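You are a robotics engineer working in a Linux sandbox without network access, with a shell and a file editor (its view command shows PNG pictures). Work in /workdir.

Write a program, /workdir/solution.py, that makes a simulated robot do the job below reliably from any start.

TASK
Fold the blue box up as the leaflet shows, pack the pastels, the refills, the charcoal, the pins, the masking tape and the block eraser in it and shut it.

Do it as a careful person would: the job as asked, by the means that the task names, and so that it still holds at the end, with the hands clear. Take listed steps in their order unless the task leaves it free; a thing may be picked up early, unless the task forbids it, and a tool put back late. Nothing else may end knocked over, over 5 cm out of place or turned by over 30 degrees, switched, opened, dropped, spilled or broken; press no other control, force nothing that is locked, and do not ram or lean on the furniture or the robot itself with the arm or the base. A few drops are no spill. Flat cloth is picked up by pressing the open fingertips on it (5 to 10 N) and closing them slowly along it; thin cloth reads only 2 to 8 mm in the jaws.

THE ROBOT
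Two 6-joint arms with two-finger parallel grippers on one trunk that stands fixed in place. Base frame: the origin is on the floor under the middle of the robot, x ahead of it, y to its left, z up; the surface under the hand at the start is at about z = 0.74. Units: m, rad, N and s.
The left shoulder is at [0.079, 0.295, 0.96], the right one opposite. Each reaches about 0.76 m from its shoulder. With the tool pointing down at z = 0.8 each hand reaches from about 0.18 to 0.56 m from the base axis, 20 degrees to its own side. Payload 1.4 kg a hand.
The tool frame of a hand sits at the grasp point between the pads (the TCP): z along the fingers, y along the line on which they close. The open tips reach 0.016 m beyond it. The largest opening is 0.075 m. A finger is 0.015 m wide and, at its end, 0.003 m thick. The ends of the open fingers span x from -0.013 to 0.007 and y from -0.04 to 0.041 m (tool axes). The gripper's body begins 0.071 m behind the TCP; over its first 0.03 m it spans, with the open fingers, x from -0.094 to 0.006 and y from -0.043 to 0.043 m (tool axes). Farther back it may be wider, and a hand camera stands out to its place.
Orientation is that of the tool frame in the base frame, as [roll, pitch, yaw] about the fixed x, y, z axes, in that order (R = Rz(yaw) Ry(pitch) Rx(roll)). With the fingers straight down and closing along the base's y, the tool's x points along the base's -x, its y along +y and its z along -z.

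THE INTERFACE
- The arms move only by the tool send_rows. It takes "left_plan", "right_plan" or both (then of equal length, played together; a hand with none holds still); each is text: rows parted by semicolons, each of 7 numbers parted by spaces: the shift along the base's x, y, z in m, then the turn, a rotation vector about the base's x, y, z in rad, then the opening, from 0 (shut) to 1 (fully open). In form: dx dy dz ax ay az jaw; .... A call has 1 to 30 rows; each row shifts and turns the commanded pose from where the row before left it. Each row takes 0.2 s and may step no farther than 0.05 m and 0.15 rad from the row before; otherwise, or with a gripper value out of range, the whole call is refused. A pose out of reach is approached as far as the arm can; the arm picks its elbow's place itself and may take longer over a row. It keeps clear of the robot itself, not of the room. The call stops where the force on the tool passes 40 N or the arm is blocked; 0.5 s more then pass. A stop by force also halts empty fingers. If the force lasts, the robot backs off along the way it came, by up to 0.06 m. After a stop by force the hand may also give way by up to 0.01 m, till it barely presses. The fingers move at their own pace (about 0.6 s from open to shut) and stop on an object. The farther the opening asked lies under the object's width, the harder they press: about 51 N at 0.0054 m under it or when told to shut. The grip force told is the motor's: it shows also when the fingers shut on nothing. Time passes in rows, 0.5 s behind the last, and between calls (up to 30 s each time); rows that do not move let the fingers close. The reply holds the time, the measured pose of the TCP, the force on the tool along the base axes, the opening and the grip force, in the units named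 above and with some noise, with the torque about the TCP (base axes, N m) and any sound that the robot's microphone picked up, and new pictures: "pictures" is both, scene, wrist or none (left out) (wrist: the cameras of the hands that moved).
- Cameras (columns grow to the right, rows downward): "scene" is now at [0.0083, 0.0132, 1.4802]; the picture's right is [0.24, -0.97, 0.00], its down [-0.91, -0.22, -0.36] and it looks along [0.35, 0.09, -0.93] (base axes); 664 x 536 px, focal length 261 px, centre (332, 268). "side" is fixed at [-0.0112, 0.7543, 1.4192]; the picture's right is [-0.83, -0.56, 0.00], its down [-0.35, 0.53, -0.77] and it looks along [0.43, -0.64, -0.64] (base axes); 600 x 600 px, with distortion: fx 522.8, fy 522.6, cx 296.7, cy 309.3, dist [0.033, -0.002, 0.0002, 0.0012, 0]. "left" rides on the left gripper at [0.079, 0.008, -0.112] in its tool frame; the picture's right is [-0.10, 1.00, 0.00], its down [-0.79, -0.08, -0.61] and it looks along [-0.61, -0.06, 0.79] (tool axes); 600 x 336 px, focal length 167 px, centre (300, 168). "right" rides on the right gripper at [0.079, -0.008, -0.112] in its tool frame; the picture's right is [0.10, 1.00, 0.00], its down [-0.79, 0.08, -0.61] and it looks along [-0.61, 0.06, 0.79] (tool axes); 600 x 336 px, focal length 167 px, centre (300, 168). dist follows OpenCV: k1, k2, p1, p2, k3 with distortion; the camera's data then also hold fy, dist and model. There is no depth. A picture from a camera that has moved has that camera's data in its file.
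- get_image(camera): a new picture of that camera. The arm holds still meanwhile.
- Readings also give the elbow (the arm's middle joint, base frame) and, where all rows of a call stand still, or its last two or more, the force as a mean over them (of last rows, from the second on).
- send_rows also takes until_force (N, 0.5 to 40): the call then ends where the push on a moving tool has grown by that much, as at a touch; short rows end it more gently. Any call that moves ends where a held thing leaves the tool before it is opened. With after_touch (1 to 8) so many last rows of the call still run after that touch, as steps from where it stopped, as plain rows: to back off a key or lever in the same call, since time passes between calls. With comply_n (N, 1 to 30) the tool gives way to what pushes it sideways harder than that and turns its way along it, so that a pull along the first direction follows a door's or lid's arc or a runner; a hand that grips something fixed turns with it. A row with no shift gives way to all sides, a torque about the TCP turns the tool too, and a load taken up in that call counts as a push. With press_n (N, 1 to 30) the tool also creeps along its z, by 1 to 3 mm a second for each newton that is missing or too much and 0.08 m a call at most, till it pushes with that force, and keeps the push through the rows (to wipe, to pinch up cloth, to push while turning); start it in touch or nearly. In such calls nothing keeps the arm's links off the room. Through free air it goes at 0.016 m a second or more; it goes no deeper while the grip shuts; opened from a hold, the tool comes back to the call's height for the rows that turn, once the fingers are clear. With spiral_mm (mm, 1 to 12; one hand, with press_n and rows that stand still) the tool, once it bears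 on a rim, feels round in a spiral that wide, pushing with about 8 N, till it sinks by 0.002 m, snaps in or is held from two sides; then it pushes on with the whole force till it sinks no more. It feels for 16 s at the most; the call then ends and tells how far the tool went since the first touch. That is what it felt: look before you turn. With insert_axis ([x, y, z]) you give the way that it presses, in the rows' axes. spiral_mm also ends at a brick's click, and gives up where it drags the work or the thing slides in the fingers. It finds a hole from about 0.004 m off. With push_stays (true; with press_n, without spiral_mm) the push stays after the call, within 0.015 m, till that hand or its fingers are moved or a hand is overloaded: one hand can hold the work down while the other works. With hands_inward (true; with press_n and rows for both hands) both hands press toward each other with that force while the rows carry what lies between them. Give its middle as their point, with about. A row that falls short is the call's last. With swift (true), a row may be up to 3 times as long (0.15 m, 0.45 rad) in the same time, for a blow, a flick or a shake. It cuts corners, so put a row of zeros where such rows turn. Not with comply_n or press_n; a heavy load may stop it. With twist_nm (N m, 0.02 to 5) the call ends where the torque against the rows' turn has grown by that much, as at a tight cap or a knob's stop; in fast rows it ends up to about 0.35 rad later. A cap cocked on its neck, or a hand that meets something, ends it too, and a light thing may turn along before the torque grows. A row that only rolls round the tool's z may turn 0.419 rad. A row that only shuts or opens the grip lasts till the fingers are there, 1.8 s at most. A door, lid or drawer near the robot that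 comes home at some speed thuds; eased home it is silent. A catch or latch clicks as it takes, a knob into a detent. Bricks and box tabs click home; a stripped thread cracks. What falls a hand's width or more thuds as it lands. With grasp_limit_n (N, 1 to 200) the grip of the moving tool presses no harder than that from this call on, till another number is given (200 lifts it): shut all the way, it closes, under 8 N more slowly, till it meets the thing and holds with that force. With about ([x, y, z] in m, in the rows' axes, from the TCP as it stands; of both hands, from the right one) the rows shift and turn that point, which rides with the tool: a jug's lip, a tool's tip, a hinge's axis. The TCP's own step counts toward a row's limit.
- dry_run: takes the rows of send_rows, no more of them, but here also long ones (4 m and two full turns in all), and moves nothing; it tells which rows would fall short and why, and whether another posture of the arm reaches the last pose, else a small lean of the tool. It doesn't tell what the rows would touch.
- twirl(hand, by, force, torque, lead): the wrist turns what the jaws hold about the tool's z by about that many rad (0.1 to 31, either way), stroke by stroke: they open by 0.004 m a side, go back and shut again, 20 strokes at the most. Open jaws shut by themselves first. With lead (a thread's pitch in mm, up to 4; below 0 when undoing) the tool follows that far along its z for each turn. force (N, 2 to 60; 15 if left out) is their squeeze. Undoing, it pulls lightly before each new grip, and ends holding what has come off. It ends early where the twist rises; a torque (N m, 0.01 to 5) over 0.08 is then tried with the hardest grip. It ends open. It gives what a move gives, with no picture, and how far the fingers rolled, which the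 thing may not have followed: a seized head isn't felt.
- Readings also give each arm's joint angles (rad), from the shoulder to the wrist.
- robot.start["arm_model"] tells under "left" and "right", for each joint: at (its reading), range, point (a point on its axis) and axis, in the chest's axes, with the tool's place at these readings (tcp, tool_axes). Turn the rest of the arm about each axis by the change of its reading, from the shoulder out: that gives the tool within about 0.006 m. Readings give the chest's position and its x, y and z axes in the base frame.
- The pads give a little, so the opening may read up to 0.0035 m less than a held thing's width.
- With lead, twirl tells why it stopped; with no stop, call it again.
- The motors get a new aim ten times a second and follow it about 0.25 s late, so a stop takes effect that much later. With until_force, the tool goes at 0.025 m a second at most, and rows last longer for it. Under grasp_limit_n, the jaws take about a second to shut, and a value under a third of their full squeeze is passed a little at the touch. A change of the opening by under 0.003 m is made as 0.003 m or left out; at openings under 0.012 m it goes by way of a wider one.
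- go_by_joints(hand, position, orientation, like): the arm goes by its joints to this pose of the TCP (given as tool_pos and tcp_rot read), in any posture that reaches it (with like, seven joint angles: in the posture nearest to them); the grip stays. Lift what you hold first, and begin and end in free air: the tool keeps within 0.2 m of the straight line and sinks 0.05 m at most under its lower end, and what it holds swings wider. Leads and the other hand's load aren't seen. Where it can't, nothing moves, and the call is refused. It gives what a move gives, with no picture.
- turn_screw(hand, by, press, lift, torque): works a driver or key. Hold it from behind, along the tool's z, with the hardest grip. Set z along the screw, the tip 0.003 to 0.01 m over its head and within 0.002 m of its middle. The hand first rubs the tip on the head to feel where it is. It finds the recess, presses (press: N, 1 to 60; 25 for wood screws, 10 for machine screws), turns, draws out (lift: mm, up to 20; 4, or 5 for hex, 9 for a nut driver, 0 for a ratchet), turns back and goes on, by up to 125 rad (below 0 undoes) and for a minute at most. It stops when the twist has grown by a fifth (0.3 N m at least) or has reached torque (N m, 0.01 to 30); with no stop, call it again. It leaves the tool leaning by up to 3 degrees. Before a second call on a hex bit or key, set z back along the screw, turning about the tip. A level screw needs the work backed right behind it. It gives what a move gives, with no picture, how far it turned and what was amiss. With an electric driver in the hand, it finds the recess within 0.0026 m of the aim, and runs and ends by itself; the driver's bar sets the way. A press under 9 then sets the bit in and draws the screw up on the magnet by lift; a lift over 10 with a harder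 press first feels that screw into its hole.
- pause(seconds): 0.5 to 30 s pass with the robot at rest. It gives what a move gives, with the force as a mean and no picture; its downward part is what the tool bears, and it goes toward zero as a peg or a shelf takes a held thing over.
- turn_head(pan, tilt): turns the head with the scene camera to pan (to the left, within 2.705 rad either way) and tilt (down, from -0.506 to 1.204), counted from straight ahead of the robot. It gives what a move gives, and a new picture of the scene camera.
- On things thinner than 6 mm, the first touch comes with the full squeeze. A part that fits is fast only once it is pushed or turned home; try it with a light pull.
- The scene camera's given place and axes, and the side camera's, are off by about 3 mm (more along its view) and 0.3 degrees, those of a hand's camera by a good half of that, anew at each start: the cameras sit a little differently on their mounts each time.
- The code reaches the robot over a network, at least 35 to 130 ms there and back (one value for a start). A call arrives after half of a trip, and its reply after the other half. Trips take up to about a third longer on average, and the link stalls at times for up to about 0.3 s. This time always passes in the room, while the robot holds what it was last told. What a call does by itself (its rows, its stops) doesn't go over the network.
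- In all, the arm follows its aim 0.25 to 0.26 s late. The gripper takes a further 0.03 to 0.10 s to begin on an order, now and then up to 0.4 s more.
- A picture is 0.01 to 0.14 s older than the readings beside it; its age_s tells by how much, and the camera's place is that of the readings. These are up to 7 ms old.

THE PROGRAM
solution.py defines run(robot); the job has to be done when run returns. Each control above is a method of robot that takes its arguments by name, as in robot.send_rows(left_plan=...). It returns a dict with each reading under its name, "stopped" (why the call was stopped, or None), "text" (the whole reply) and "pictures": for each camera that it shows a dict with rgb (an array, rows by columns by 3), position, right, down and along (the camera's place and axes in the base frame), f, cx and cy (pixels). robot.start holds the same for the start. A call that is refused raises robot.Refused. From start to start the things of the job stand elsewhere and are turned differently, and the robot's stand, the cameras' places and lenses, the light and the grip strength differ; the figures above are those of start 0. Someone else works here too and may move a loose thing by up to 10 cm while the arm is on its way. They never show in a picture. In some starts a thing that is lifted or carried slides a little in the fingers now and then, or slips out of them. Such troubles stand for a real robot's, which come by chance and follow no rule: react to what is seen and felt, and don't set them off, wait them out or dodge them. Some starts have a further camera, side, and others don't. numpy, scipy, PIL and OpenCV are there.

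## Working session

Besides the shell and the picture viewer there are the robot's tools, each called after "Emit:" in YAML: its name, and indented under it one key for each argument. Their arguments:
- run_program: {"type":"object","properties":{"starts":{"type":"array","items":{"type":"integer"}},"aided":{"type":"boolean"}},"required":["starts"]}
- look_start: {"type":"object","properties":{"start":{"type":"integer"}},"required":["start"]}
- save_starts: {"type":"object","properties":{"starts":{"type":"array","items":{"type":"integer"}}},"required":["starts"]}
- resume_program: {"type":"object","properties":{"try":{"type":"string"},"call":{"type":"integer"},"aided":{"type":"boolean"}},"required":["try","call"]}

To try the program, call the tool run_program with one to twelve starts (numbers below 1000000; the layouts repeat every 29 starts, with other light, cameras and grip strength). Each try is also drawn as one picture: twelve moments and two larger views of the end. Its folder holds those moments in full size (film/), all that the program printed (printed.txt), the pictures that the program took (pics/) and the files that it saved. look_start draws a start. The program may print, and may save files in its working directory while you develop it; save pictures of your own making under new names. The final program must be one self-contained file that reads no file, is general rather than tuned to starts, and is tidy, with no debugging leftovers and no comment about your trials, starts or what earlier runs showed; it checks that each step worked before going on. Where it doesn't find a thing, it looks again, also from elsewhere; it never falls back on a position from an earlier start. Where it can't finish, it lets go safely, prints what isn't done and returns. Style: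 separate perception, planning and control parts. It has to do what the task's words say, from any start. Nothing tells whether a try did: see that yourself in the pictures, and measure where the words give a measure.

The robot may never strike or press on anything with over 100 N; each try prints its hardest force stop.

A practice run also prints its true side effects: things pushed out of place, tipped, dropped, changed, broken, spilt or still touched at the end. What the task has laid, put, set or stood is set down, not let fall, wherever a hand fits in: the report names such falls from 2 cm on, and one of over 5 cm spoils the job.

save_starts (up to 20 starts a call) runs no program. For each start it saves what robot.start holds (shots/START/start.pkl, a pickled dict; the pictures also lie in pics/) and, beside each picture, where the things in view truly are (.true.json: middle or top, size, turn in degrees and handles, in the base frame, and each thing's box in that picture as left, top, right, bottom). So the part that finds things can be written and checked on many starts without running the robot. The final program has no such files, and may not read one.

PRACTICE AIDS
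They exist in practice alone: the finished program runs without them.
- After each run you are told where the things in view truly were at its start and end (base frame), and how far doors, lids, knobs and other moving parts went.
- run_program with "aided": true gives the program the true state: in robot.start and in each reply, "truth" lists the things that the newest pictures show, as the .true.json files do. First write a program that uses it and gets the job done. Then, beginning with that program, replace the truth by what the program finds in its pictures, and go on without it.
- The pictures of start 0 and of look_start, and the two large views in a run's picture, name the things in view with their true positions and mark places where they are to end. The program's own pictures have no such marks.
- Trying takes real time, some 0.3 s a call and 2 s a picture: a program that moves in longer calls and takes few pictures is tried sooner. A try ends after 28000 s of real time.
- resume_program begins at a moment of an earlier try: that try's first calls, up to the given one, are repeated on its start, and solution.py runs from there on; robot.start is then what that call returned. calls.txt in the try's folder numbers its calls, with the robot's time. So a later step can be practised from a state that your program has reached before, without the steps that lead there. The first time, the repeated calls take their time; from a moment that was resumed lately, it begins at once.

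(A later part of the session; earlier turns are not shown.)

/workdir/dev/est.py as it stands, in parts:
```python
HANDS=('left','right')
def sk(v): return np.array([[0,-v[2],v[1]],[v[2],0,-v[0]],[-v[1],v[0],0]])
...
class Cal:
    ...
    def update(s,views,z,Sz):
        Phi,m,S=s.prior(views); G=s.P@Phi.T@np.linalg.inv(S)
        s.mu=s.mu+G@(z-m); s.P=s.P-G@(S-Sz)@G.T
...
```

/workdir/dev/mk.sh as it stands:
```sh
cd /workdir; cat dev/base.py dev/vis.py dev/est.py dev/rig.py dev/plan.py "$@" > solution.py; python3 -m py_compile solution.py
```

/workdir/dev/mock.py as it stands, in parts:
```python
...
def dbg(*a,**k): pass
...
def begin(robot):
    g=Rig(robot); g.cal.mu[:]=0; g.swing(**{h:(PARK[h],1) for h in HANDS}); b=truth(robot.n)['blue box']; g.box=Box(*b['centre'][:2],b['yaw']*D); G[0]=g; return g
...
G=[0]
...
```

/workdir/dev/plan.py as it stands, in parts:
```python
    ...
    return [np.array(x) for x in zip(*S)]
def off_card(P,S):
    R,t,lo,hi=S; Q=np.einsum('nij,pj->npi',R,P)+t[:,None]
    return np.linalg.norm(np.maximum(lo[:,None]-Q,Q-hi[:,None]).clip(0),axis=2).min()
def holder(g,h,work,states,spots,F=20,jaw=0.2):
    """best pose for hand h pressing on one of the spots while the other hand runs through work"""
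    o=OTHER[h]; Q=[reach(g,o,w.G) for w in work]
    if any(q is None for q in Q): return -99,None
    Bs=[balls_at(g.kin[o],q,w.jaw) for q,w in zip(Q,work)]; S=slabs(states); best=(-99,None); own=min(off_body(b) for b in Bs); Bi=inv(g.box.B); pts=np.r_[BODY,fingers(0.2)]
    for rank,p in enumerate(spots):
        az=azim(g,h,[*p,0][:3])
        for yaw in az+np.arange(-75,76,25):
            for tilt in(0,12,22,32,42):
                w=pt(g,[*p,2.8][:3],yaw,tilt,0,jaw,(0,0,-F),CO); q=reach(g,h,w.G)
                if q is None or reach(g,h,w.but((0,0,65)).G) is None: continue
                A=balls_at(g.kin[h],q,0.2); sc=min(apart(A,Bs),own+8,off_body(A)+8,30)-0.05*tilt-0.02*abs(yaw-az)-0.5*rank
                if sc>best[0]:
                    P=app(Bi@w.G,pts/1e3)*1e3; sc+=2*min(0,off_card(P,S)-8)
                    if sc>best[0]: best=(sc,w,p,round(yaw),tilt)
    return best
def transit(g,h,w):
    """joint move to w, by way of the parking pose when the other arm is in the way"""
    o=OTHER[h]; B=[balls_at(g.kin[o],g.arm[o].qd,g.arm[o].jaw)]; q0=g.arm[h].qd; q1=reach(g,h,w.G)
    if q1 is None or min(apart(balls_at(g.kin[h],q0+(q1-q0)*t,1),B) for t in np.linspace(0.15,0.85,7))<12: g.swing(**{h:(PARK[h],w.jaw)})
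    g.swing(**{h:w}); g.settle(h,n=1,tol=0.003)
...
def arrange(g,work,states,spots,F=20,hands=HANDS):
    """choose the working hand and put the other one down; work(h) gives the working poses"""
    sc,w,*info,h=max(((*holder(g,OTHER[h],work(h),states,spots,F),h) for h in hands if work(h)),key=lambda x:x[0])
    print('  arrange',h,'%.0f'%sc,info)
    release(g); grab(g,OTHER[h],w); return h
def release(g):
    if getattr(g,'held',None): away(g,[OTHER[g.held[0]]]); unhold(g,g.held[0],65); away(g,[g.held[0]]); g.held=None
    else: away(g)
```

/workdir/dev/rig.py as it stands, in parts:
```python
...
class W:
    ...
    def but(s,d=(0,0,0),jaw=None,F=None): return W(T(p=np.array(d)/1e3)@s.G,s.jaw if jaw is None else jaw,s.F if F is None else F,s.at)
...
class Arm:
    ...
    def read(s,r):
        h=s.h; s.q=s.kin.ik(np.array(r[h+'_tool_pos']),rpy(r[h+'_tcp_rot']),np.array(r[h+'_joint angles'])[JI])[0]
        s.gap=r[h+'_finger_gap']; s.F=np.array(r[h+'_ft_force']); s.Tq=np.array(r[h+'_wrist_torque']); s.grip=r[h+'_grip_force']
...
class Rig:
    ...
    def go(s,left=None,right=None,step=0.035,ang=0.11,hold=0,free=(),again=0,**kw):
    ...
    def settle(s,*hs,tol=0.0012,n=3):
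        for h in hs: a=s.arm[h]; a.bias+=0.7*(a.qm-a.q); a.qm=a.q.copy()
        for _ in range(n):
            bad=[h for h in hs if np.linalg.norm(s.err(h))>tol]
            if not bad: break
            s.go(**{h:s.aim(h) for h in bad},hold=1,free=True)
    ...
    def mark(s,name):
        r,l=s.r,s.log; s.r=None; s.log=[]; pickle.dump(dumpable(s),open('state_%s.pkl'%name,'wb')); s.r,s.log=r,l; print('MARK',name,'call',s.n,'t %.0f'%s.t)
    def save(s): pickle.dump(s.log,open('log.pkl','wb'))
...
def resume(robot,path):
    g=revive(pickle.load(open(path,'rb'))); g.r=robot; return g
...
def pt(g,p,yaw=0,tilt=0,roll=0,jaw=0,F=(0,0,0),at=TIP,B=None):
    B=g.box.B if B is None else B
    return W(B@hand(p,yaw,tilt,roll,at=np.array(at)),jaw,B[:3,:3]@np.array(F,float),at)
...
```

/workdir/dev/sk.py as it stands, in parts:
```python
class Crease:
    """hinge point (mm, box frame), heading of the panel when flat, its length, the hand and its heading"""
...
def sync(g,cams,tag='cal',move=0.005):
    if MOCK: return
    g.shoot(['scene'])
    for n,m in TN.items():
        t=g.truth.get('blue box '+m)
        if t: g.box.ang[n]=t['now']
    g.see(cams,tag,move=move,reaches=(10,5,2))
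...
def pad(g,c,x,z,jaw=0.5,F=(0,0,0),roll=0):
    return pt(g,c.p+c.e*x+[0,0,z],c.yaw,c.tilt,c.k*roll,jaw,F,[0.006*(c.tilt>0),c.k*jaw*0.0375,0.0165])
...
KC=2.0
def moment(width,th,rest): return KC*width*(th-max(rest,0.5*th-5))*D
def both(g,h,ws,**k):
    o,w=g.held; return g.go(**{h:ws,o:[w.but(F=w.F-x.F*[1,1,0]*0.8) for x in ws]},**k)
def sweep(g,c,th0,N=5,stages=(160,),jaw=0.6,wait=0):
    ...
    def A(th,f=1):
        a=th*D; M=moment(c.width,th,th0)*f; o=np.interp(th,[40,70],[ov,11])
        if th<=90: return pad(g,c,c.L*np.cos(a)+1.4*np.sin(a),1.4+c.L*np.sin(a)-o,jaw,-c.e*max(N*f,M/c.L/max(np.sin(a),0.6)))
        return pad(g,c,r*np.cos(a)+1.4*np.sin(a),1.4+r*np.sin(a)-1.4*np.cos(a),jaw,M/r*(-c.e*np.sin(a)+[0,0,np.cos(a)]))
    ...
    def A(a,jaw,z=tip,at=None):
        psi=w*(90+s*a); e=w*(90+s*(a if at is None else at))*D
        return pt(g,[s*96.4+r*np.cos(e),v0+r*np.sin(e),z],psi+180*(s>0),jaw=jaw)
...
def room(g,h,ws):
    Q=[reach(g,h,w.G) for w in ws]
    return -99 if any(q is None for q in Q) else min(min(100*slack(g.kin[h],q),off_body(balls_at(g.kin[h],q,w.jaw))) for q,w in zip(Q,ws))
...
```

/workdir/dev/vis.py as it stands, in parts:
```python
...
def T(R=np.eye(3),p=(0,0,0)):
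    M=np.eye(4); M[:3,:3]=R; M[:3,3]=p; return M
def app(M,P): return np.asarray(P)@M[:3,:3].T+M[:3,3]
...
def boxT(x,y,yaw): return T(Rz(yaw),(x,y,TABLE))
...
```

Emit:
resume_program:
  try: "049_start5"
  call: 350
  aided: true

```text
start 5: the program ran to its end; ended at 734 s after 142 calls; force stops 0; side effects: none; picture: runs/050_start5/film.png
truly, at the start (base frame, m): blue box middle [0.441, -0.107, 0.741], turned 6.0 degrees; pastels middle [0.598, 0.316, 0.753], turned 93.0 degrees; blue box inside top [0.441, -0.105, 0.743], turned 6.0 degrees; refills middle [0.484, -0.518, 0.753], turned 32.0 degrees; charcoal middle [0.513, 0.318, 0.753], turned 83.0 degrees; pins middle [0.444, -0.443, 0.753], turned 22.0 degrees; masking tape middle [0.428, 0.32, 0.754], turned 92.0 degrees; block eraser middle [0.404, -0.368, 0.753], turned 31.0 degrees; cork pad middle [0.444, -0.443, 0.742], turned 28.0 degrees; felt pad middle [0.513, 0.318, 0.742], turned 89.0 degrees; square button middle [0.58, -0.585, 0.748], turned -90.0 degrees; rocker button middle [0.58, -0.53, 0.748], turned -90.0 degrees; blue box lid flap middle [0.413, 0.17, 0.741], turned to 0.0 degrees (shut 90.0, open 0.0); handset back shell middle [0.553, -0.74, 0.75], turned -90.0 degrees; big round button middle [0.63, -0.585, 0.748], turned -90.0 degrees; square button middle [0.63, -0.53, 0.748], turned -90.0 degrees
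truly, at the end (base frame, m): blue box middle [0.375, -0.106, 0.741], turned -2.0 degrees; pastels middle [0.598, 0.316, 0.753], turned 93.0 degrees; blue box inside top [0.375, -0.104, 0.743], turned -2.0 degrees; refills middle [0.484, -0.518, 0.753], turned 32.0 degrees; charcoal middle [0.513, 0.318, 0.753], turned 83.0 degrees; pins middle [0.444, -0.443, 0.753], turned 22.0 degrees; masking tape middle [0.428, 0.32, 0.754], turned 92.0 degrees; block eraser middle [0.404, -0.368, 0.753], turned 31.0 degrees; cork pad middle [0.444, -0.443, 0.742], turned 28.0 degrees; blue box left front ear middle [0.304, -0.174, 0.766], turned to 89.6 degrees (shut 90.0, open 0.0); blue box wall top middle [0.372, -0.177, 0.789], turned to 81.0 degrees (shut 90.0, open 0.0); blue box front wall middle [0.372, -0.18, 0.765], turned to 89.5 degrees (shut 90.0, open 0.0); blue box inner wall middle [0.372, -0.173, 0.766], turned to 98.0 degrees (shut 90.0, open 0.0); felt pad middle [0.513, 0.318, 0.742], turned 89.0 degrees; blue box lid flap middle [0.386, 0.161, 0.759], turned to 65.6 degrees (shut 90.0, open 0.0); blue box right front ear middle [0.438, -0.179, 0.764], turned to 89.6 degrees (shut 90.0, open 0.0)
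truly, parts that move: blue box lid flap turns from 90 (shut) to 0 (open) degrees: 0 at the start, 0 to 136.1 on the way, 65.6 at the end; blue box wall top turns from 90 (shut) to 0 (open) degrees: 52.7 at the start, 45.7 to 82.1 on the way, 81 at the end; blue box inner wall turns from 90 (shut) to 0 (open) degrees: 60.5 at the start, 57.7 to 117.5 on the way, 98 at the end; blue box left front ear turns from 90 (shut) to 0 (open) degrees: 84.4 at the start, 84.4 to 92.7 on the way, 89.6 at the end; blue box front wall turns from 90 (shut) to 0 (open) degrees: 50.9 at the start, 50.8 to 90.7 on the way, 89.5 at the end; blue box right front ear turns from 90 (shut) to 0 (open) degrees: 82.7 at the start, 82.7 to 92.7 on the way, 89.6 at the end; blue box back wall turns from 90 (shut) to 0 (open) degrees: 0.4 at the start, -0.2 to 0.6 on the way, 0 at the end; blue box right back ear turns from 90 (shut) to 0 (open) degrees: 83.3 at the start, 83.2 to 95.8 on the way, 83.6 at the end
  pinch by left -90 20
#362 pinch |l 131,201,-2.4 86,201,-0.1 F-1,1,20 g45.4/15 |box 384,-94,742 y-2 t0 right_back_ear=83 right_side=89
#364 rolled |l 101,200,15.5 84,200,0.7 F2,2,11 g22.4/0 |box 382,-94,742 y-2 t0 right_lid_wing=10 left_back_ear=84
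#366 rest |box 380,-95,742 y-1 t0 
#375 pinch |l 129,200,-3.2 87,200,-0.8 F-4,2,17 g42.8/12 |box 381,-94,742 y-1 t0 
#377 rolled |l 111,199,23.5 85,199,-0.2 F2,3,15 g35.0/10 |box 377,-95,742 y-1 t0 right_lid_wing=57
#379 rest |box 374,-97,742 y-1 t0 right_lid_wing=24
  arrange left 27 [(-40, 140), 26, 42]
  sweep by left -90 0
#393 held |l 40,198,1.2 -5,197,6.0 F5,-0,7 g44.8/0 |box 375,-96,742 y-1 t0 right_lid_wing=82 left_side=89
#395 end |box 375,-96,742 y-1 t0 right_lid_wing=78
MARK far_wing call 395 t 580
  pinch by left -90 12
#409 pinch |l -91,201,0.0 -132,201,-1.8 F-1,-1,16 g41.2/16 |box 374,-97,742 y-1 t0 
#411 rolled |l -94,200,2.5 -105,201,12.3 F-2,2,9 g14.8/0 |box 374,-98,741 y0 t0 left_lid_wing=8
#413 rest |box 375,-99,742 y-1 t0 
#422 pinch |l -93,200,-0.3 -132,200,-1.5 F-1,1,18 g38.9/10 |box 374,-99,742 y-1 t0 
#424 rolled |l -91,200,2.2 -116,200,26.1 F-7,2,10 g35.0/10 |box 375,-100,742 y-1 t0 left_lid_wing=48
#426 rest |box 375,-100,742 y-1 t0 left_lid_wing=19
  arrange left 8 [(40, 100), 116, 42]
  sweep by left -90 0
#442 held |l -9,202,11.1 -53,203,9.2 F-4,2,5 g44.8/1 |box 375,-99,741 y-2 t0 right_back_ear=96 left_lid_wing=166 right_side=92
#444 end |box 375,-99,741 y-2 t0 left_lid_wing=97
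MARK near_wing call 444 t 660
  pinch by left 0 20
#457 pinch |l 0,299,-1.9 0,254,-0.1 F-1,4,17 g44.8/15 |box 375,-100,742 y-2 t0 right_back_ear=84
#459 rolled |l -1,273,18.3 -1,255,1.3 F-3,4,9 g25.5/0 |box 375,-103,741 y-2 t0 lid_flap=11
#461 rest |box 375,-104,742 y-2 t0 
#470 pinch |l 1,296,-2.1 1,255,-0.1 F-2,1,16 g41.7/11 |box 375,-103,742 y-2 t0 
#472 rolled |l -0,279,25.4 0,254,2.3 F-2,7,10 g33.6/9 |box 375,-105,742 y-2 t0 lid_flap=59
#474 rest |box 375,-106,742 y-2 t0 lid_flap=27
  arrange left 26 [(0, 100), 70, 32]
  sweep by left 0 0
#489 end |box 375,-105,741 y-2 t0 lid_flap=66
MARK lidparts call 492 t 734
```

```bash
cd /workdir; python3 - <<'E'
s=open('dev/sk.py').read()
s=s.replace("""KC=2.0
def moment(width,th,rest): return KC*width*(th-max(rest,0.5*th-5))*D""","""def moment(width,th,rest): return width*np.interp(th,[45,86,120,160],[1.7,1.25,1.0,0.9])*np.clip((th-rest)/25,0,1)""")
s+='''
def dirn(a): return np.array([np.cos(a*D),np.sin(a*D)])
def rear(b,l,d,f=0,r=0,out=0):
    """point (v,z): d along the lid, then r along the flap, out off its outer face"""
    return np.array([74.1,1.4])+47.1*dirn(b)+d*dirn(b+l)+r*dirn(b+l+f)+out*dirn(b+l+f-90)
def raise_back(g,h='left',u=-10,tilt=0):
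    f0=g.box.ang['flap']
    def K(b,f,r=20,gap=0,F=0): return pt(g,[u,*rear(b,0,138,f,r)],0,tilt,b+f-90,gap/75,[0,*F*dirn(b+90)])
    up=[K(b,np.interp(b,[0,50,92],[f0,f0,f0-25]),F=1.3) for b in np.linspace(0,92,13)[1:]]; P=[K(0,f0,75,30),K(0,f0,20,30)]; out=[K(52,f0,20,30),K(52,f0,70,30)]
    arrange(g,lambda h:P+up[::3]+up[-1:]+out,[g.box.ang],[(u,v) for v in(0,20) for u in(0,-40,40)],20,[h])
    transit(g,h,P[0]); g.go(**{h:P[1]},hold=1); g.settle(h,n=1); g.arm[h].jaw=0; g.go(**{h:K(0,f0)},hold=4,grasp_limit_n=25); dbg(g,'grip',[h],[h])
    g.go(**{h:up},hold=15); dbg(g,'up',[h],[h,'scene']); g.go(**{h:[K(b,np.interp(b,[52,92],[f0,f0-25])) for b in np.linspace(92,52,6)[1:]]})
    g.arm[h].jaw=0.4; g.go(**{h:[out[0]]*3+out[1:]},grasp_limit_n=200); dbg(g,'end',[],[h,'scene'])
def shut(g,u=-10,tilt=0):
    b0,l0,f0=[g.box.ang[n] for n in('back','lid','flap')]
    def L(p,gap,rho,F=(0,0),F2=0):
        w=pt(g,[u,*p],0,tilt,-rho,gap/75,[0,F[0]-F2,F[1]],[0,-gap/2e3,0.0165]); return w
    corner=lambda b,l,out=0,F=0:L(rear(b,l,138,out=1.4)+[4+out,-14],60,16,F*dirn(b+l+90))
    face=lambda l,d,rho,F:L(rear(90,l,d,out=2.5),70,rho,F*dirn(180+l))
    def span(l,F2,d=58,F=4):
        p=rear(90,l,d,out=1.4); e=np.array([75.5,33])-p; return L(p,np.hypot(*e),-np.arctan2(e[1],e[0])/D,F*dirn(180+l)*[0,1],F2)
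    R=lambda p,F=(0,0),rho=45:pt(g,[u,*p],0,tilt,rho,0,[0,*F])
    flap=lambda l,f,F,r=22,out=3:R(rear(90,l,138,f,r,out),F*dirn(180+l+f))
    release(g); stop=R((-71,49),(0,-10)); transit(g,'right',R((-95,85))); g.go(right=R((-72,57)),hold=1); g.settle('right',n=1); g.go(right=stop,step=0.004)
    transit(g,'left',corner(b0,l0,15).but((0,0,40))); g.go(left=corner(b0,l0,12),hold=1); g.settle('left',n=1)
    g.go(left=[corner(b,l0,0,1) for b in np.linspace(b0,90,5)]+[face(10,120,20,2),face(18,90,35,3),face(26,62,45,4)],step=0.02); dbg(g,'lean',['left'],['right','scene'])
    g.go(left=[face(36,60,45,5),face(46,60,45,5),face(55,60,43,4)],step=0.01); dbg(g,'wings',['left'],['right','scene'])
    g.go(right=[R((-80,58)),R((-125,90)),flap(64,f0,0,out=20)]); g.go(left=span(64,0),step=0.01,hold=1); g.settle('right',n=1); dbg(g,'ajar',HANDS,['right','scene'])
    g.go(left=[span(64,x) for x in(0,1,3,5,6)],right=[flap(64,f,F) for f,F in zip(np.linspace(f0,108,5),(0,2,4,5,6))],step=0.008,hold=1); dbg(g,'flap',HANDS,['right','scene'])
    g.go(left=[span(l,6) for l in(70,76,82)],right=[flap(70,108,6),flap(76,106,6,17),flap(82,102,6,10)],step=0.008,hold=1); dbg(g,'enter',HANDS,['right','scene'])
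    g.go(left=[span(84,0),span(90,0,F=7)],right=[R((-85,66)),R((-85,80))],step=0.01,hold=1); dbg(g,'down',HANDS,['right','scene'])
    g.go(left=span(90,0,F=0).but((0,15,30),jaw=1),right=R((-100,110))); dbg(g,'free',[],['right','scene'])
'''
open('dev/sk.py','w').write(s)
E
cat > dev/e32.py <<'E'
MOCK=globals().get('MOCK',False)
def run(robot):
    if MOCK: g=begin(robot); g.box.B=boxT(0.375,g.box.B[1,3],0); g.box.ang.update(near=89,far=89,near_fear=90,far_fear=90,near_bear=84,far_bear=84,front=90,top=81,inner=98,near_wing=97,far_wing=78,flap=66)
    else: g=resume(robot,'/workdir/runs/050_start5/state_lidparts.pkl')
    try:
        c=Crease('far_wing',(92,203),0,39,'left',-90,0,125); arrange(g,lambda h:[pad(g,c,x,z,0.6) for x,z in((53,60),(0,28),(-28,10))],[g.box.ang],[(-40,140)],23,['left'])
        transit(g,'left',pad(g,c,25,70,0.6)); sync(g,['left']); sweep(g,c,78,stages=(152,),wait=5)
        raise_back(g); release(g); g.mark('back')
        if MOCK: g.box.ang.update(back=50); shut(g)
    except Stop as e: print('Stop',str(e)[:80])
    finally: g.save()
E
V=1 python3 dev/mock.py dev/plan.py,dev/sk.py,dev/e32.py 5 && bash dev/mk.sh dev/sk.py dev/e32.py
```

```text
  arrange left 23 [(-40, 140), 25, 42]
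  arrange left -99 []Traceback (most recent call last):
  File "/workdir/dev/mock.py", line 46, in <module>
    try: run(r)
         ~~~^^^
  File "EXP", line 248, in run
  File "EXP", line 217, in raise_back
  File "EXP", line 55, in arrange
  File "EXP", line 48, in grab
    import traceback; err=' FAIL %s @%s'%(e,['%s:%d'%(f.name,f.lineno) for f in traceback.extract_tb(e.__traceback__) if f.filename=='EXP'])
         ^^^^^
AttributeError: 'NoneType' object has no attribute 'but'
```

```bash
cd /workdir; python3 - <<'E'
s=open('dev/sk.py').read()
s=s.replace("def raise_back(g,h='left',u=-10,tilt=0):","def raise_back(g,h='left',u=-30,tilt=25):")
s=s.replace("def shut(g,u=-10,tilt=0):","def shut(g,u=-10,tilt=15):")
open('dev/sk.py','w').write(s)
E
V=1 python3 dev/mock.py dev/plan.py,dev/sk.py,dev/e32.py 5 2>&1 | tail -4 && bash dev/mk.sh dev/sk.py dev/e32.py
```

```text
  File "EXP", line 48, in grab
    import traceback; err=' FAIL %s @%s'%(e,['%s:%d'%(f.name,f.lineno) for f in traceback.extract_tb(e.__traceback__) if f.filename=='EXP'])
         ^^^^^
AttributeError: 'NoneType' object has no attribute 'but'
```

```bash
cd /workdir; cat > tmp/t1.py <<'E'
MOCK=True
def run(robot):
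    g=begin(robot); g.box.B=boxT(0.375,g.box.B[1,3],0); f0=66
    for tilt in(0,15,30,45):
      for u in(-50,0):
        def K(b,f,r=20,gap=0,F=0): return pt(g,[u,*rear(b,0,138,f,r)],0,tilt,b+f-90,gap/75,[0,*F*dirn(b+90)])
        ws=[K(0,f0,75,30),K(0,f0,20,30)]+[K(b,np.interp(b,[0,50,92],[f0,f0,f0-25])) for b in(25,50,70,92)]+[K(52,f0,70,30)]
        print(tilt,u,[round(room(g,'left',[w])) for w in ws])
E
V=1 python3 dev/mock.py dev/plan.py,dev/sk.py,tmp/t1.py 5 4 27
```

```text
0 -50 [88, 66, 63, -99, -99, -99, -99]
0 0 [85, 104, 55, -99, -99, -99, -99]
15 -50 [50, 36, 82, 15, -99, -99, -99]
15 0 [86, 81, 88, 10, -99, -99, -99]
30 -50 [16, 15, 42, 32, -99, -99, -99]
30 0 [57, 53, 73, 35, -99, -99, -99]
45 -50 [3, 3, 1, 46, -99, -99, 12]
45 0 [32, 30, 43, 56, -99, -99, 21]
5 y-107 t2  
0 -50 [88, 66, 53, -99, -99, -99, -99]
0 0 [93, 110, 42, -99, -99, -99, -99]
15 -50 [50, 36, 79, -99, -99, -99, -99]
15 0 [93, 86, 75, -99, -99, -99, -99]
30 -50 [16, 15, 42, -99, -99, -99, -99]
30 0 [65, 65, 73, -99, -99, -99, -99]
45 -50 [3, 3, 1, 12, -99, -99, -99]
45 0 [44, 47, 43, 17, -99, -99, -99]
4 y-202 t4  
0 -50 [64, 66, 70, 31, -99, -99, 6]
0 0 [57, 77, 63, 26, -99, -99, -99]
15 -50 [50, 36, 73, 54, 18, -99, 26]
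15 0 [89, 86, 93, 54, 17, -99, 27]
30 -50 [16, 15, 42, 76, 34, -99, 46]
30 0 [65, 65, 63, 83, 41, -99, 53]
45 -50 [3, 3, 1, 55, 48, -99, 66]
45 0 [53, 44, 34, 72, 60, -99, 70]
27 y67 t4  
```

```bash
cd /workdir; python3 - <<'E'
s=open('dev/sk.py').read()
a=s.index('def raise_back'); b=s.index('def shut')
s=s[:a]+'''def raise_back(g,h='left',u=-10,tilt=25):
    f0=g.box.ang['flap']
    def K(b,r=21,gap=0,F=0): f=min(f0,f0-b*0.35,80-b*0.7); return pt(g,[u,*rear(b,0,138,f,r)],0,tilt,b+f-90,gap/75,[0,*F*dirn(b+90)])
    def U(b,off=0,F=0): a=max(b,48); return pt(g,[u,*rear(b,0,138,out=1.4)-22*dirn(a)+off*dirn(a-90)],0,tilt,-58,0,[0,*F*dirn(b+90)],[0,-0.003,0.0165])
    up=[K(b,F=1.3) for b in np.linspace(0,50,8)[1:]]; P=[K(0,75,30),K(0,21,30)]; out=[K(24,21,30),K(24,65,30)]
    arrange(g,lambda h:P+up[::2]+out+[U(20,15),U(92)],[g.box.ang],[(u,v) for v in(0,20) for u in(0,-40,40)],20,[h])
    transit(g,h,P[0]); g.go(**{h:P[1]},hold=1); g.settle(h,n=1); g.arm[h].jaw=0; g.go(**{h:K(0)},hold=4,grasp_limit_n=25); dbg(g,'grip',[h],[h])
    g.go(**{h:up},hold=3); dbg(g,'up',[h],[h,'scene']); g.go(**{h:[K(b) for b in(41,32,24)]})
    g.arm[h].jaw=0.4; g.go(**{h:[out[0]]*3+out[1:]+[U(22,30).but((0,25,45)),U(22,30)]},grasp_limit_n=200); dbg(g,'end',[h],[h,'scene'])
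    g.go(**{h:[U(b,0,1.3) for b in np.linspace(22,94,10)]},hold=15); dbg(g,'up2',[h],[h,'scene']); g.go(**{h:[U(b) for b in(80,65,50)]+[U(48,25),U(48,25).but((0,30,30))]}); dbg(g,'end',[],[h,'scene'])
'''+s[b:]
open('dev/sk.py','w').write(s)
E
V=1 python3 dev/mock.py dev/plan.py,dev/sk.py,dev/e32.py 5 2>&1 | tail -4 && bash dev/mk.sh dev/sk.py dev/e32.py
```

```text
  arrange left 23 [(-40, 140), 25, 42]
  arrange left 30 [(0, 0), 6, 0]
5 y-107 t93 shut:235 hull l 0 flap; shut:236 hull l 0 lid; shut:237 hull l 0 near_wing; shut:238 hull l 0 near_wing; shut:239 hull l 0 near_wing 
```

```bash
cd /workdir; python3 - <<'E'
s=open('dev/plan.py').read()
s=s.replace("def off_card(P,S):","def off_card(P,S,r=0):").replace("    return np.linalg.norm(np.maximum(lo[:,None]-Q,Q-hi[:,None]).clip(0),axis=2).min()","    return (np.linalg.norm(np.maximum(lo[:,None]-Q,Q-hi[:,None]).clip(0),axis=2)-r).min()")
s=s.replace("sc+=2*min(0,off_card(P,S)-8)","sc+=2*min(0,min(off_card(P,S),off_card(app(Bi,A[8:]/1e3)*1e3,S,RADII[8:]))-8)")
open('dev/plan.py','w').write(s)
s=open('dev/sk.py').read()
s=s.replace("[U(20,15),U(92)],[g.box.ang],","[U(20,15),U(92)],[{**g.box.ang,'back':92,'lid':10}],")
open('dev/sk.py','w').write(s)
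E
V=1 python3 dev/mock.py dev/plan.py,dev/sk.py,dev/e32.py 5 2>&1 | tail -3 && bash dev/mk.sh dev/sk.py dev/e32.py
```

```text
  arrange left 23 [(-40, 140), 25, 42]
  arrange left 27 [(0, 0), 56, 42]
5 y-107 t95 shut:235 hull l 0 flap; shut:236 hull l 0 lid; shut:237 hull l 0 near_wing; shut:238 hull l 0 near_wing; shut:239 hull l 0 near_wing 
```

Emit:
resume_program:
  try: "050_start5"
  call: 492
  aided: true

```text
start 5: the program ran to its end; ended at 817 s after 45 calls; force stops 0; side effects: none; picture: runs/051_start5/film.png
truly, at the start (base frame, m): blue box middle [0.441, -0.107, 0.741], turned 6.0 degrees; pastels middle [0.598, 0.316, 0.753], turned 93.0 degrees; blue box inside top [0.441, -0.105, 0.743], turned 6.0 degrees; refills middle [0.484, -0.518, 0.753], turned 32.0 degrees; charcoal middle [0.513, 0.318, 0.753], turned 83.0 degrees; pins middle [0.444, -0.443, 0.753], turned 22.0 degrees; masking tape middle [0.428, 0.32, 0.754], turned 92.0 degrees; block eraser middle [0.404, -0.368, 0.753], turned 31.0 degrees; cork pad middle [0.444, -0.443, 0.742], turned 28.0 degrees; felt pad middle [0.513, 0.318, 0.742], turned 89.0 degrees; square button middle [0.58, -0.585, 0.748], turned -90.0 degrees; rocker button middle [0.58, -0.53, 0.748], turned -90.0 degrees; blue box lid flap middle [0.413, 0.17, 0.741], turned to 0.0 degrees (shut 90.0, open 0.0); handset back shell middle [0.553, -0.74, 0.75], turned -90.0 degrees; big round button middle [0.63, -0.585, 0.748], turned -90.0 degrees; square button middle [0.63, -0.53, 0.748], turned -90.0 degrees
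truly, at the end (base frame, m): blue box middle [0.374, -0.108, 0.741], turned -3.0 degrees; pastels middle [0.598, 0.316, 0.753], turned 93.0 degrees; blue box inside top [0.374, -0.107, 0.743], turned -3.0 degrees; refills middle [0.484, -0.518, 0.753], turned 32.0 degrees; charcoal middle [0.513, 0.318, 0.753], turned 83.0 degrees; pins middle [0.444, -0.443, 0.753], turned 22.0 degrees; masking tape middle [0.428, 0.32, 0.754], turned 92.0 degrees; block eraser middle [0.404, -0.368, 0.753], turned 31.0 degrees; cork pad middle [0.444, -0.443, 0.742], turned 28.0 degrees; blue box wall top middle [0.371, -0.179, 0.789], turned to 81.0 degrees (shut 90.0, open 0.0); blue box front wall middle [0.371, -0.183, 0.765], turned to 89.5 degrees (shut 90.0, open 0.0); blue box inner wall middle [0.371, -0.176, 0.766], turned to 98.1 degrees (shut 90.0, open 0.0); blue box lid flap middle [0.384, 0.109, 0.875], turned to 56.6 degrees (shut 90.0, open 0.0); felt pad middle [0.513, 0.318, 0.742], turned 89.0 degrees; blue box left side middle [0.277, -0.104, 0.765], turned to 88.7 degrees (shut 90.0, open 0.0); rocker button middle [0.58, -0.53, 0.748], turned -90.0 degrees
truly, parts that move: blue box lid flap turns from 90 (shut) to 0 (open) degrees: 0 at the start, 0 to 136.1 on the way, 56.6 at the end; blue box wall top turns from 90 (shut) to 0 (open) degrees: 81.1 at the start, 81 to 81.1 on the way, 81 at the end; blue box front wall turns from 90 (shut) to 0 (open) degrees: 89.5 at the start, 89.5 to 89.5 on the way, 89.5 at the end; blue box inner wall turns from 90 (shut) to 0 (open) degrees: 98 at the start, 98 to 98.1 on the way, 98.1 at the end; blue box right front ear turns from 90 (shut) to 0 (open) degrees: 89.6 at the start, 89.6 to 89.6 on the way, 89.6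 at the end; blue box right lid wing turns from 90 (shut) to 0 (open) degrees: 0.1 at the start, 0.1 to 155.6 on the way, 87.8 at the end; blue box right back ear turns from 90 (shut) to 0 (open) degrees: 83.3 at the start, 83.2 to 95.8 on the way, 85.4 at the end; blue box lid turns from 90 (shut) to 0 (open) degrees: -0.2 at the start, -0.3 to 12.8 on the way, 9.5 at the end
  arrange left 23 [(-40, 140), 27, 42]
#507 held |l 68,200,13.2 22,200,13.6 F6,-1,1 g45.1/1 |box 375,-106,742 y-2 t0 right_lid_wing=156 left_back_ear=84 left_lid_wing=97 lid_flap=66 right_back_ear=84 left_side=89
#509 end |box 375,-106,742 y-2 t0 right_lid_wing=88
  arrange left 27 [(0, 0), 58, 42]
#521 grip |l -11,268,19.5 -12,264,21.2 F-2,-2,-0 g4.5/44 |box 373,-108,741 y-2 t0 inner_wall=98 front_wall=90 wall_top=81 right_side=92
#524 up |l -10,192,161.7 -10,189,161.5 F-2,2,-2 g2.5/21 |box 374,-108,741 y-2 t0 lid_flap=42 lid=13 back_wall=40 right_side=90
#528 end |l -10,260,28.1 F0,1,3 g0.0/42 |box 375,-107,741 y-2 t0 lid_flap=57 lid=-0
#531 up2 |l -8,65,164.2 F-3,3,1 g0.0/42 |box 375,-107,741 y-2 t0 lid=10 back_wall=87
#534 end |box 375,-107,741 y-2 t0 back_wall=39 left_back_ear=84
MARK back call 537 t 817
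```

```bash
cd /workdir; cat > dev/e33.py <<'E'
MOCK=globals().get('MOCK',False)
def run(robot):
    if MOCK: g=begin(robot); g.box.B=boxT(0.375,g.box.B[1,3],0); g.box.ang.update(near=89,far=89,near_fear=90,far_fear=90,near_bear=84,far_bear=84,front=90,top=81,inner=98,near_wing=97,far_wing=78,flap=66)
    else: g=resume(robot,'/workdir/runs/051_start5/state_back.pkl'); g.box.B=boxT(0.376,-0.107,-3*D)
    try:
        g.box.ang.update(back=39,lid=9.5,flap=57); shut(g); release(g); g.mark('shut')
    except Stop as e: print('Stop',str(e)[:80])
    finally: g.save()
E
V=1 python3 dev/mock.py dev/plan.py,dev/sk.py,dev/e33.py 5 2>&1 | tail -3 && bash dev/mk.sh dev/sk.py dev/e33.py
```

```text
5 y-107 t33 shut:235 hull l 0 flap; shut:236 hull l 0 flap; shut:237 hull l 0 near_wing; shut:238 hull l 0 near_wing; shut:239 hull l 2 near_wing 
```

Emit:
resume_program:
  try: "051_start5"
  call: 537
  aided: true

```text
start 5: the program ran to its end; ended at 854 s after 32 calls; force stops 0; side effects: none; picture: runs/052_start5/film.png
truly, at the start (base frame, m): blue box middle [0.441, -0.107, 0.741], turned 6.0 degrees; pastels middle [0.598, 0.316, 0.753], turned 93.0 degrees; blue box inside top [0.441, -0.105, 0.743], turned 6.0 degrees; refills middle [0.484, -0.518, 0.753], turned 32.0 degrees; charcoal middle [0.513, 0.318, 0.753], turned 83.0 degrees; pins middle [0.444, -0.443, 0.753], turned 22.0 degrees; masking tape middle [0.428, 0.32, 0.754], turned 92.0 degrees; block eraser middle [0.404, -0.368, 0.753], turned 31.0 degrees; cork pad middle [0.444, -0.443, 0.742], turned 28.0 degrees; felt pad middle [0.513, 0.318, 0.742], turned 89.0 degrees; square button middle [0.58, -0.585, 0.748], turned -90.0 degrees; rocker button middle [0.58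, -0.53, 0.748], turned -90.0 degrees; blue box lid flap middle [0.413, 0.17, 0.741], turned to 0.0 degrees (shut 90.0, open 0.0); handset back shell middle [0.553, -0.74, 0.75], turned -90.0 degrees; big round button middle [0.63, -0.585, 0.748], turned -90.0 degrees; square button middle [0.63, -0.53, 0.748], turned -90.0 degrees
truly, at the end (base frame, m): blue box middle [0.377, -0.098, 0.741], turned -3.0 degrees; pastels middle [0.598, 0.316, 0.753], turned 93.0 degrees; blue box inside top [0.377, -0.096, 0.743], turned -3.0 degrees; refills middle [0.484, -0.518, 0.753], turned 32.0 degrees; charcoal middle [0.513, 0.318, 0.753], turned 83.0 degrees; pins middle [0.444, -0.443, 0.753], turned 22.0 degrees; masking tape middle [0.428, 0.32, 0.754], turned 92.0 degrees; block eraser middle [0.404, -0.368, 0.753], turned 31.0 degrees; cork pad middle [0.444, -0.443, 0.742], turned 28.0 degrees; blue box wall top middle [0.374, -0.169, 0.789], turned to 80.1 degrees (shut 90.0, open 0.0); blue box front wall middle [0.374, -0.172, 0.765], turned to 89.5 degrees (shut 90.0, open 0.0); felt pad middle [0.513, 0.318, 0.742], turned 89.0 degrees; blue box inner wall middle [0.374, -0.165, 0.767], turned to 98.9 degrees (shut 90.0, open 0.0); blue box left side middle [0.28, -0.094, 0.765], turned to 89.2 degrees (shut 90.0, open 0.0); rocker button middle [0.58, -0.53, 0.748], turned -90.0 degrees; square button middle [0.58, -0.585, 0.748], turned -90.0 degrees
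truly, parts that move: blue box lid flap turns from 90 (shut) to 0 (open) degrees: 0 at the start, 0 to 74.1 on the way, 65.3 at the end; blue box wall top turns from 90 (shut) to 0 (open) degrees: 81 at the start, 80.1 to 81 on the way, 80.1 at the end; blue box front wall turns from 90 (shut) to 0 (open) degrees: 89.5 at the start, 89.5 to 90.5 on the way, 89.5 at the end; blue box inner wall turns from 90 (shut) to 0 (open) degrees: 98 at the start, 98 to 98.9 on the way, 98.9 at the end; blue box left side turns from 90 (shut) to 0 (open) degrees: 88.8 at the start, 88.7 to 91.6 on the way, 89.2 at the end; blue box left back ear turns from 90 (shut) to 0 (open) degrees: 83.5 at the start, 83.5 to 168.5 on the way, 168.5 at the end; blue box left lid wing turns from 90 (shut) to 0 (open) degrees: 97.2 at the start, 97.2 to 121 on the way, 104.5 at the end; blue box back wall turns from 90 (shut) to 0 (open) degrees: 0 at the start, -0.2 to 86.6 on the way, 32.8 at the end
#548 lean |l 8,69,94.8 -8,29,151.2 F-1,8,19 g71.1/5 |box 375,-124,741 y-3 t0 wall_top=81 front_wall=90 inner_wall=98 lid=75 lid_flap=71 left_lid_wing=97 right_lid_wing=86 back_wall=42
#551 wings |l 8,43,88.2 -8,5,146.2 F-0,25,30 g71.4/7 |box 377,-138,743 y-3 t2 front_wall=90 lid=74 lid_flap=74 back_wall=45
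#556 ajar |l 10,26,85.7 -6,-14,139.8 F-3,3,24 g69.2/10 |r -10,-79,115.8 F5,-1,-1 g0.0/37 |box 377,-159,741 y-1 t0 wall_top=80 right_lid_wing=90 front_wall=90 back_wall=48
#559 flap |l 8,46,56.8 -4,-2,103.3 F-3,1,10 g67.8/2 |r -16,-50,92.1 F-1,-1,3 g0.0/37 |box 375,-136,742 y-2 t0 lid=128 lid_flap=66 left_lid_wing=121 back_wall=6 right_lid_wing=109
#562 enter |l 8,34,55.9 -1,-20,89.4 F-3,1,12 g64.4/8 |r -17,-55,65.5 F-1,-0,2 g0.0/37 |box 375,-135,741 y-2 t0 left_lid_wing=114 left_side=92 back_wall=19
#565 down |l 10,36,52.6 3,-22,78.5 F-3,-3,16 g63.3/12 |r -14,-83,82.6 F-1,1,-3 g0.0/37 |box 378,-129,741 y-2 t0 back_wall=25 right_lid_wing=112
#568 free |box 374,-99,741 y-2 t0 lid=119 lid_flap=65 left_lid_wing=104 back_wall=33 left_back_ear=168
MARK shut call 569 t 854
```

```bash
cd /workdir; W=0.22 C=0,0,60 python3 dev/view.py 052 4 330 right,scene
```

```text
/workdir/runs/052_start5 16
```

View /workdir/tmp/a.png

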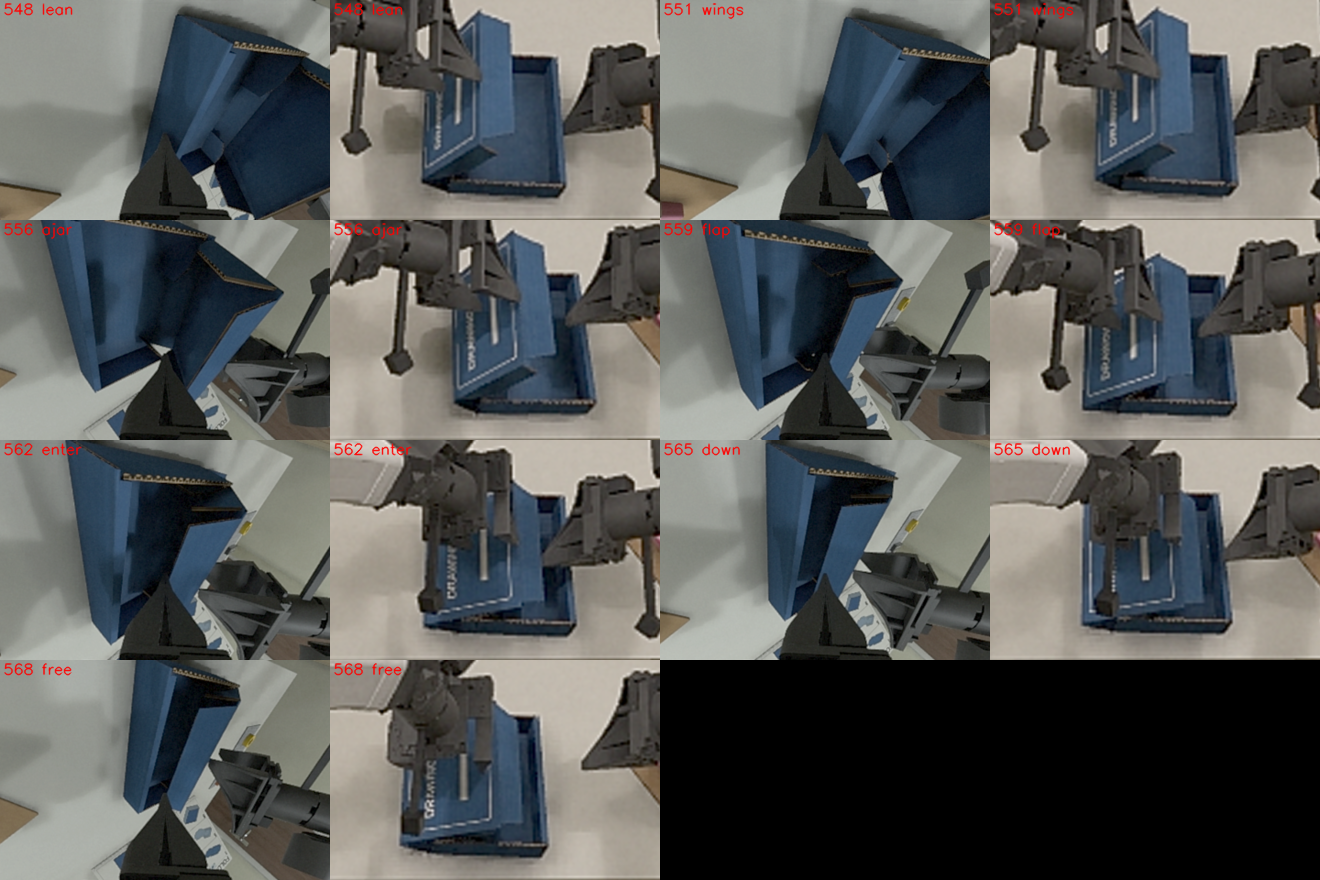

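```bash
cd /workdir; python3 - <<'E'
s=open('dev/sk.py').read()
a=s.index('def shut')
s=s[:a]+'''def shut(g,u=-10,tilt=0):
    b0,l0,f0=[g.box.ang[n] for n in('back','lid','flap')]
    def L(p,gap,rho,F=(0,0),F2=0):
        w=pt(g,[u,*p],0,tilt,-rho,gap/75,[0,*F],[0,-(gap/2+3)/1e3,0.0165]); w.F=w.F+g.box.B[:3,1]*-F2; return w
    face=lambda b,l,d,F,out=0,gap=45:L(rear(b,l,d,out=1.4+out),gap,66,F*dirn(90+b+l))
    def span(l,F2,F=6,d=50):
        p=rear(90,l,d,out=1.4); e=np.array([75.5,34])-p; w=L(p,np.hypot(*e),-np.arctan2(e[1],e[0])/D,F*dirn(180+l),F2); w.G=w.G@T(p=[0,-0.003*np.clip((l-25)/30,0,1),0]); return w
    R=lambda p,F=(0,0),rho=48:pt(g,[u,*p],0,tilt,rho,0,[0,*F],[-0.0015,-0.003,0.0165])
    flap=lambda l,f,F,r=22,out=2:R(rear(90,l,138,f,r,out),F*dirn(180+l+f))
    release(g); transit(g,'right',R((-95,85))); g.go(right=R((-72,57)),hold=1); g.settle('right',n=1); g.go(right=[R((-71,49.9),(0,-20)),R((-71,49.9),(6,-22))],step=0.004)
    P0=face(b0,l0,42,0,12); transit(g,'left',P0.but((0,85,50))); g.go(left=P0,hold=1); g.settle('left',n=1)
    g.go(left=[face(b,l0,42+(b-b0)/15,2.5) for b in np.linspace(b0,90,6)]+[face(90,18,47,4,gap=55)],step=0.015); dbg(g,'lean',HANDS,['right','scene'])
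    g.go(left=[span(l,2,6.5) for l in(30,38,46,52,58)],step=0.008); dbg(g,'wings',HANDS,['right','scene'])
    g.go(right=[R((-74,56)),R((-115,75)),flap(62,f0,0,out=22).but((0,-25,0)),flap(64,f0,0,out=15)]); g.go(left=span(64,0),step=0.01,hold=1); g.settle('right',n=1); dbg(g,'ajar',HANDS,['right','scene'])
    g.go(left=[span(64,x) for x in(0,0,1,3,4)],right=[flap(64,f,F) for f,F in zip(np.linspace(f0,108,5),(0,2,4,5,6))],step=0.008,hold=1); dbg(g,'flap',HANDS,['right','scene'])
    g.go(left=[span(l,4) for l in(70,76,82)],right=[flap(70,108,6),flap(76,106,6,17),flap(82,102,6,10)],step=0.008,hold=1); dbg(g,'enter',HANDS,['right','scene'])
    g.go(left=[span(84,0),span(90,0,F=10)],right=[R((-85,66)),R((-85,80))],step=0.01,hold=1); dbg(g,'down',HANDS,['right','scene'])
    g.go(left=span(90,0,F=0).but((0,15,30),jaw=1),right=R((-100,110))); dbg(g,'free',[],['right','scene'])
'''
open('dev/sk.py','w').write(s)
E
V=1 python3 dev/mock.py dev/plan.py,dev/sk.py,dev/e33.py 5 2>&1 | tail -3 && bash dev/mk.sh dev/sk.py dev/e33.py
```

```text
5 y-107 t33 shut:234 hull l 0 lid; shut:235 hull l 0 flap; shut:236 hull l 2 flap; shut:237 hull l 2 flap; shut:238 hull l 5 flap; away:50 hull l 6 far_wing 
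```

Emit:
resume_program:
  try: "051_start5"
  call: 537
  aided: true

```text
start 5: the program ran to its end; ended at 854 s after 33 calls; force stops 0; side effects: none; picture: runs/053_start5/film.png
truly, at the start (base frame, m): blue box middle [0.441, -0.107, 0.741], turned 6.0 degrees; pastels middle [0.598, 0.316, 0.753], turned 93.0 degrees; blue box inside top [0.441, -0.105, 0.743], turned 6.0 degrees; refills middle [0.484, -0.518, 0.753], turned 32.0 degrees; charcoal middle [0.513, 0.318, 0.753], turned 83.0 degrees; pins middle [0.444, -0.443, 0.753], turned 22.0 degrees; masking tape middle [0.428, 0.32, 0.754], turned 92.0 degrees; block eraser middle [0.404, -0.368, 0.753], turned 31.0 degrees; cork pad middle [0.444, -0.443, 0.742], turned 28.0 degrees; felt pad middle [0.513, 0.318, 0.742], turned 89.0 degrees; square button middle [0.58, -0.585, 0.748], turned -90.0 degrees; rocker button middle [0.58, -0.53, 0.748], turned -90.0 degrees; blue box lid flap middle [0.413, 0.17, 0.741], turned to 0.0 degrees (shut 90.0, open 0.0); handset back shell middle [0.553, -0.74, 0.75], turned -90.0 degrees; big round button middle [0.63, -0.585, 0.748], turned -90.0 degrees; square button middle [0.63, -0.53, 0.748], turned -90.0 degrees
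truly, at the end (base frame, m): blue box middle [0.364, -0.221, 0.741], turned -3.0 degrees; pastels middle [0.598, 0.316, 0.753], turned 93.0 degrees; blue box inside top [0.364, -0.22, 0.743], turned -3.0 degrees; refills middle [0.484, -0.518, 0.753], turned 32.0 degrees; charcoal middle [0.513, 0.318, 0.753], turned 83.0 degrees; pins middle [0.444, -0.443, 0.753], turned 22.0 degrees; masking tape middle [0.428, 0.32, 0.754], turned 92.0 degrees; block eraser middle [0.404, -0.368, 0.753], turned 31.0 degrees; blue box wall top middle [0.359, -0.292, 0.789], turned to 80.9 degrees (shut 90.0, open 0.0); blue box left front ear middle [0.292, -0.288, 0.766], turned to 89.6 degrees (shut 90.0, open 0.0); blue box front wall middle [0.359, -0.295, 0.765], turned to 89.5 degrees (shut 90.0, open 0.0); blue box inner wall middle [0.36, -0.288, 0.766], turned to 98.1 degrees (shut 90.0, open 0.0); cork pad middle [0.444, -0.443, 0.742], turned 28.0 degrees; blue box left side middle [0.267, -0.215, 0.765], turned to 88.7 degrees (shut 90.0, open 0.0); blue box right side middle [0.46, -0.227, 0.765], turned to 89.6 degrees (shut 90.0, open 0.0); blue box left back ear middle [0.298, -0.144, 0.766], turned to 84.7 degrees (shut 90.0, open 0.0)
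truly, parts that move: blue box lid flap turns from 90 (shut) to 0 (open) degrees: 0 at the start, 0 to 56.6 on the way, 56.6 at the end; blue box left front ear turns from 90 (shut) to 0 (open) degrees: 89.6 at the start, 89.6 to 89.6 on the way, 89.6 at the end; blue box wall top turns from 90 (shut) to 0 (open) degrees: 81 at the start, 80.9 to 81 on the way, 80.9 at the end; blue box front wall turns from 90 (shut) to 0 (open) degrees: 89.5 at the start, 89.5 to 89.5 on the way, 89.5 at the end; blue box inner wall turns from 90 (shut) to 0 (open) degrees: 98.1 at the start, 98.1 to 98.1 on the way, 98.1 at the end; blue box left side turns from 90 (shut) to 0 (open) degrees: 88.7 at the start, 88.7 to 88.7 on the way, 88.7 at the end; blue box right side turns from 90 (shut) to 0 (open) degrees: 89.7 at the start, 89.6 to 89.7 on the way, 89.6 at the end; blue box left back ear turns from 90 (shut) to 0 (open) degrees: 84.3 at the start, 84.3 to 90 on the way, 84.7 at the end
#549 lean |l -7,85,41.1 -8,62,91.2 F-5,3,4 g54.9/0 |r -5,-99,16.5 F-1,-0,2 g0.0/37 |box 374,-130,762 y-3 t16 front_wall=90 inner_wall=98 wall_top=81 back_wall=62 left_front_ear=90 left_back_ear=87 lid=1 right_back_ear=88
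#552 wings |l -6,78,31.6 -7,34,73.1 F-1,5,-0 g60.5/0 |r -4,-106,12.7 F-3,-4,2 g0.0/37 |box 373,-139,753 y-1 t9 back_wall=90 left_back_ear=90 right_back_ear=90
#557 ajar |l -5,84,25.9 -6,35,62.3 F-5,3,1 g60.8/0 |r -9,-75,112.4 F-0,1,1 g0.0/38 |box 366,-219,741 y-6 t0 back_wall=54 left_lid_wing=97 lid_flap=57 left_back_ear=86 right_lid_wing=88
#560 flap |l -6,79,28.1 -7,30,64.9 F2,-0,1 g60.8/0 |r -13,-45,95.1 F0,-1,2 g0.0/38 |box 366,-219,742 y-5 t0 back_wall=55 right_back_ear=87 left_side=89
#563 enter |l -7,73,32.7 -7,24,55.0 F-5,3,1 g54.6/0 |r -13,-52,68.8 F-1,0,2 g0.0/37 |box 364,-221,741 y-4 t0 lid=2 back_wall=61
#566 down |l -5,96,24.8 -5,42,36.0 F-5,5,1 g54.6/0 |r -14,-82,82.4 F2,-0,-3 g0.0/37 |box 364,-221,741 y-4 t0 back_wall=58
#569 free |box 363,-222,747 y-3 t4 back_wall=59
MARK shut call 570 t 854
```

```bash
cd /workdir; W=0.22 C=0,0,60 python3 dev/view.py 053 4 300 right,scene lean wings flap down
```

```text
/workdir/runs/053_start5 8
```

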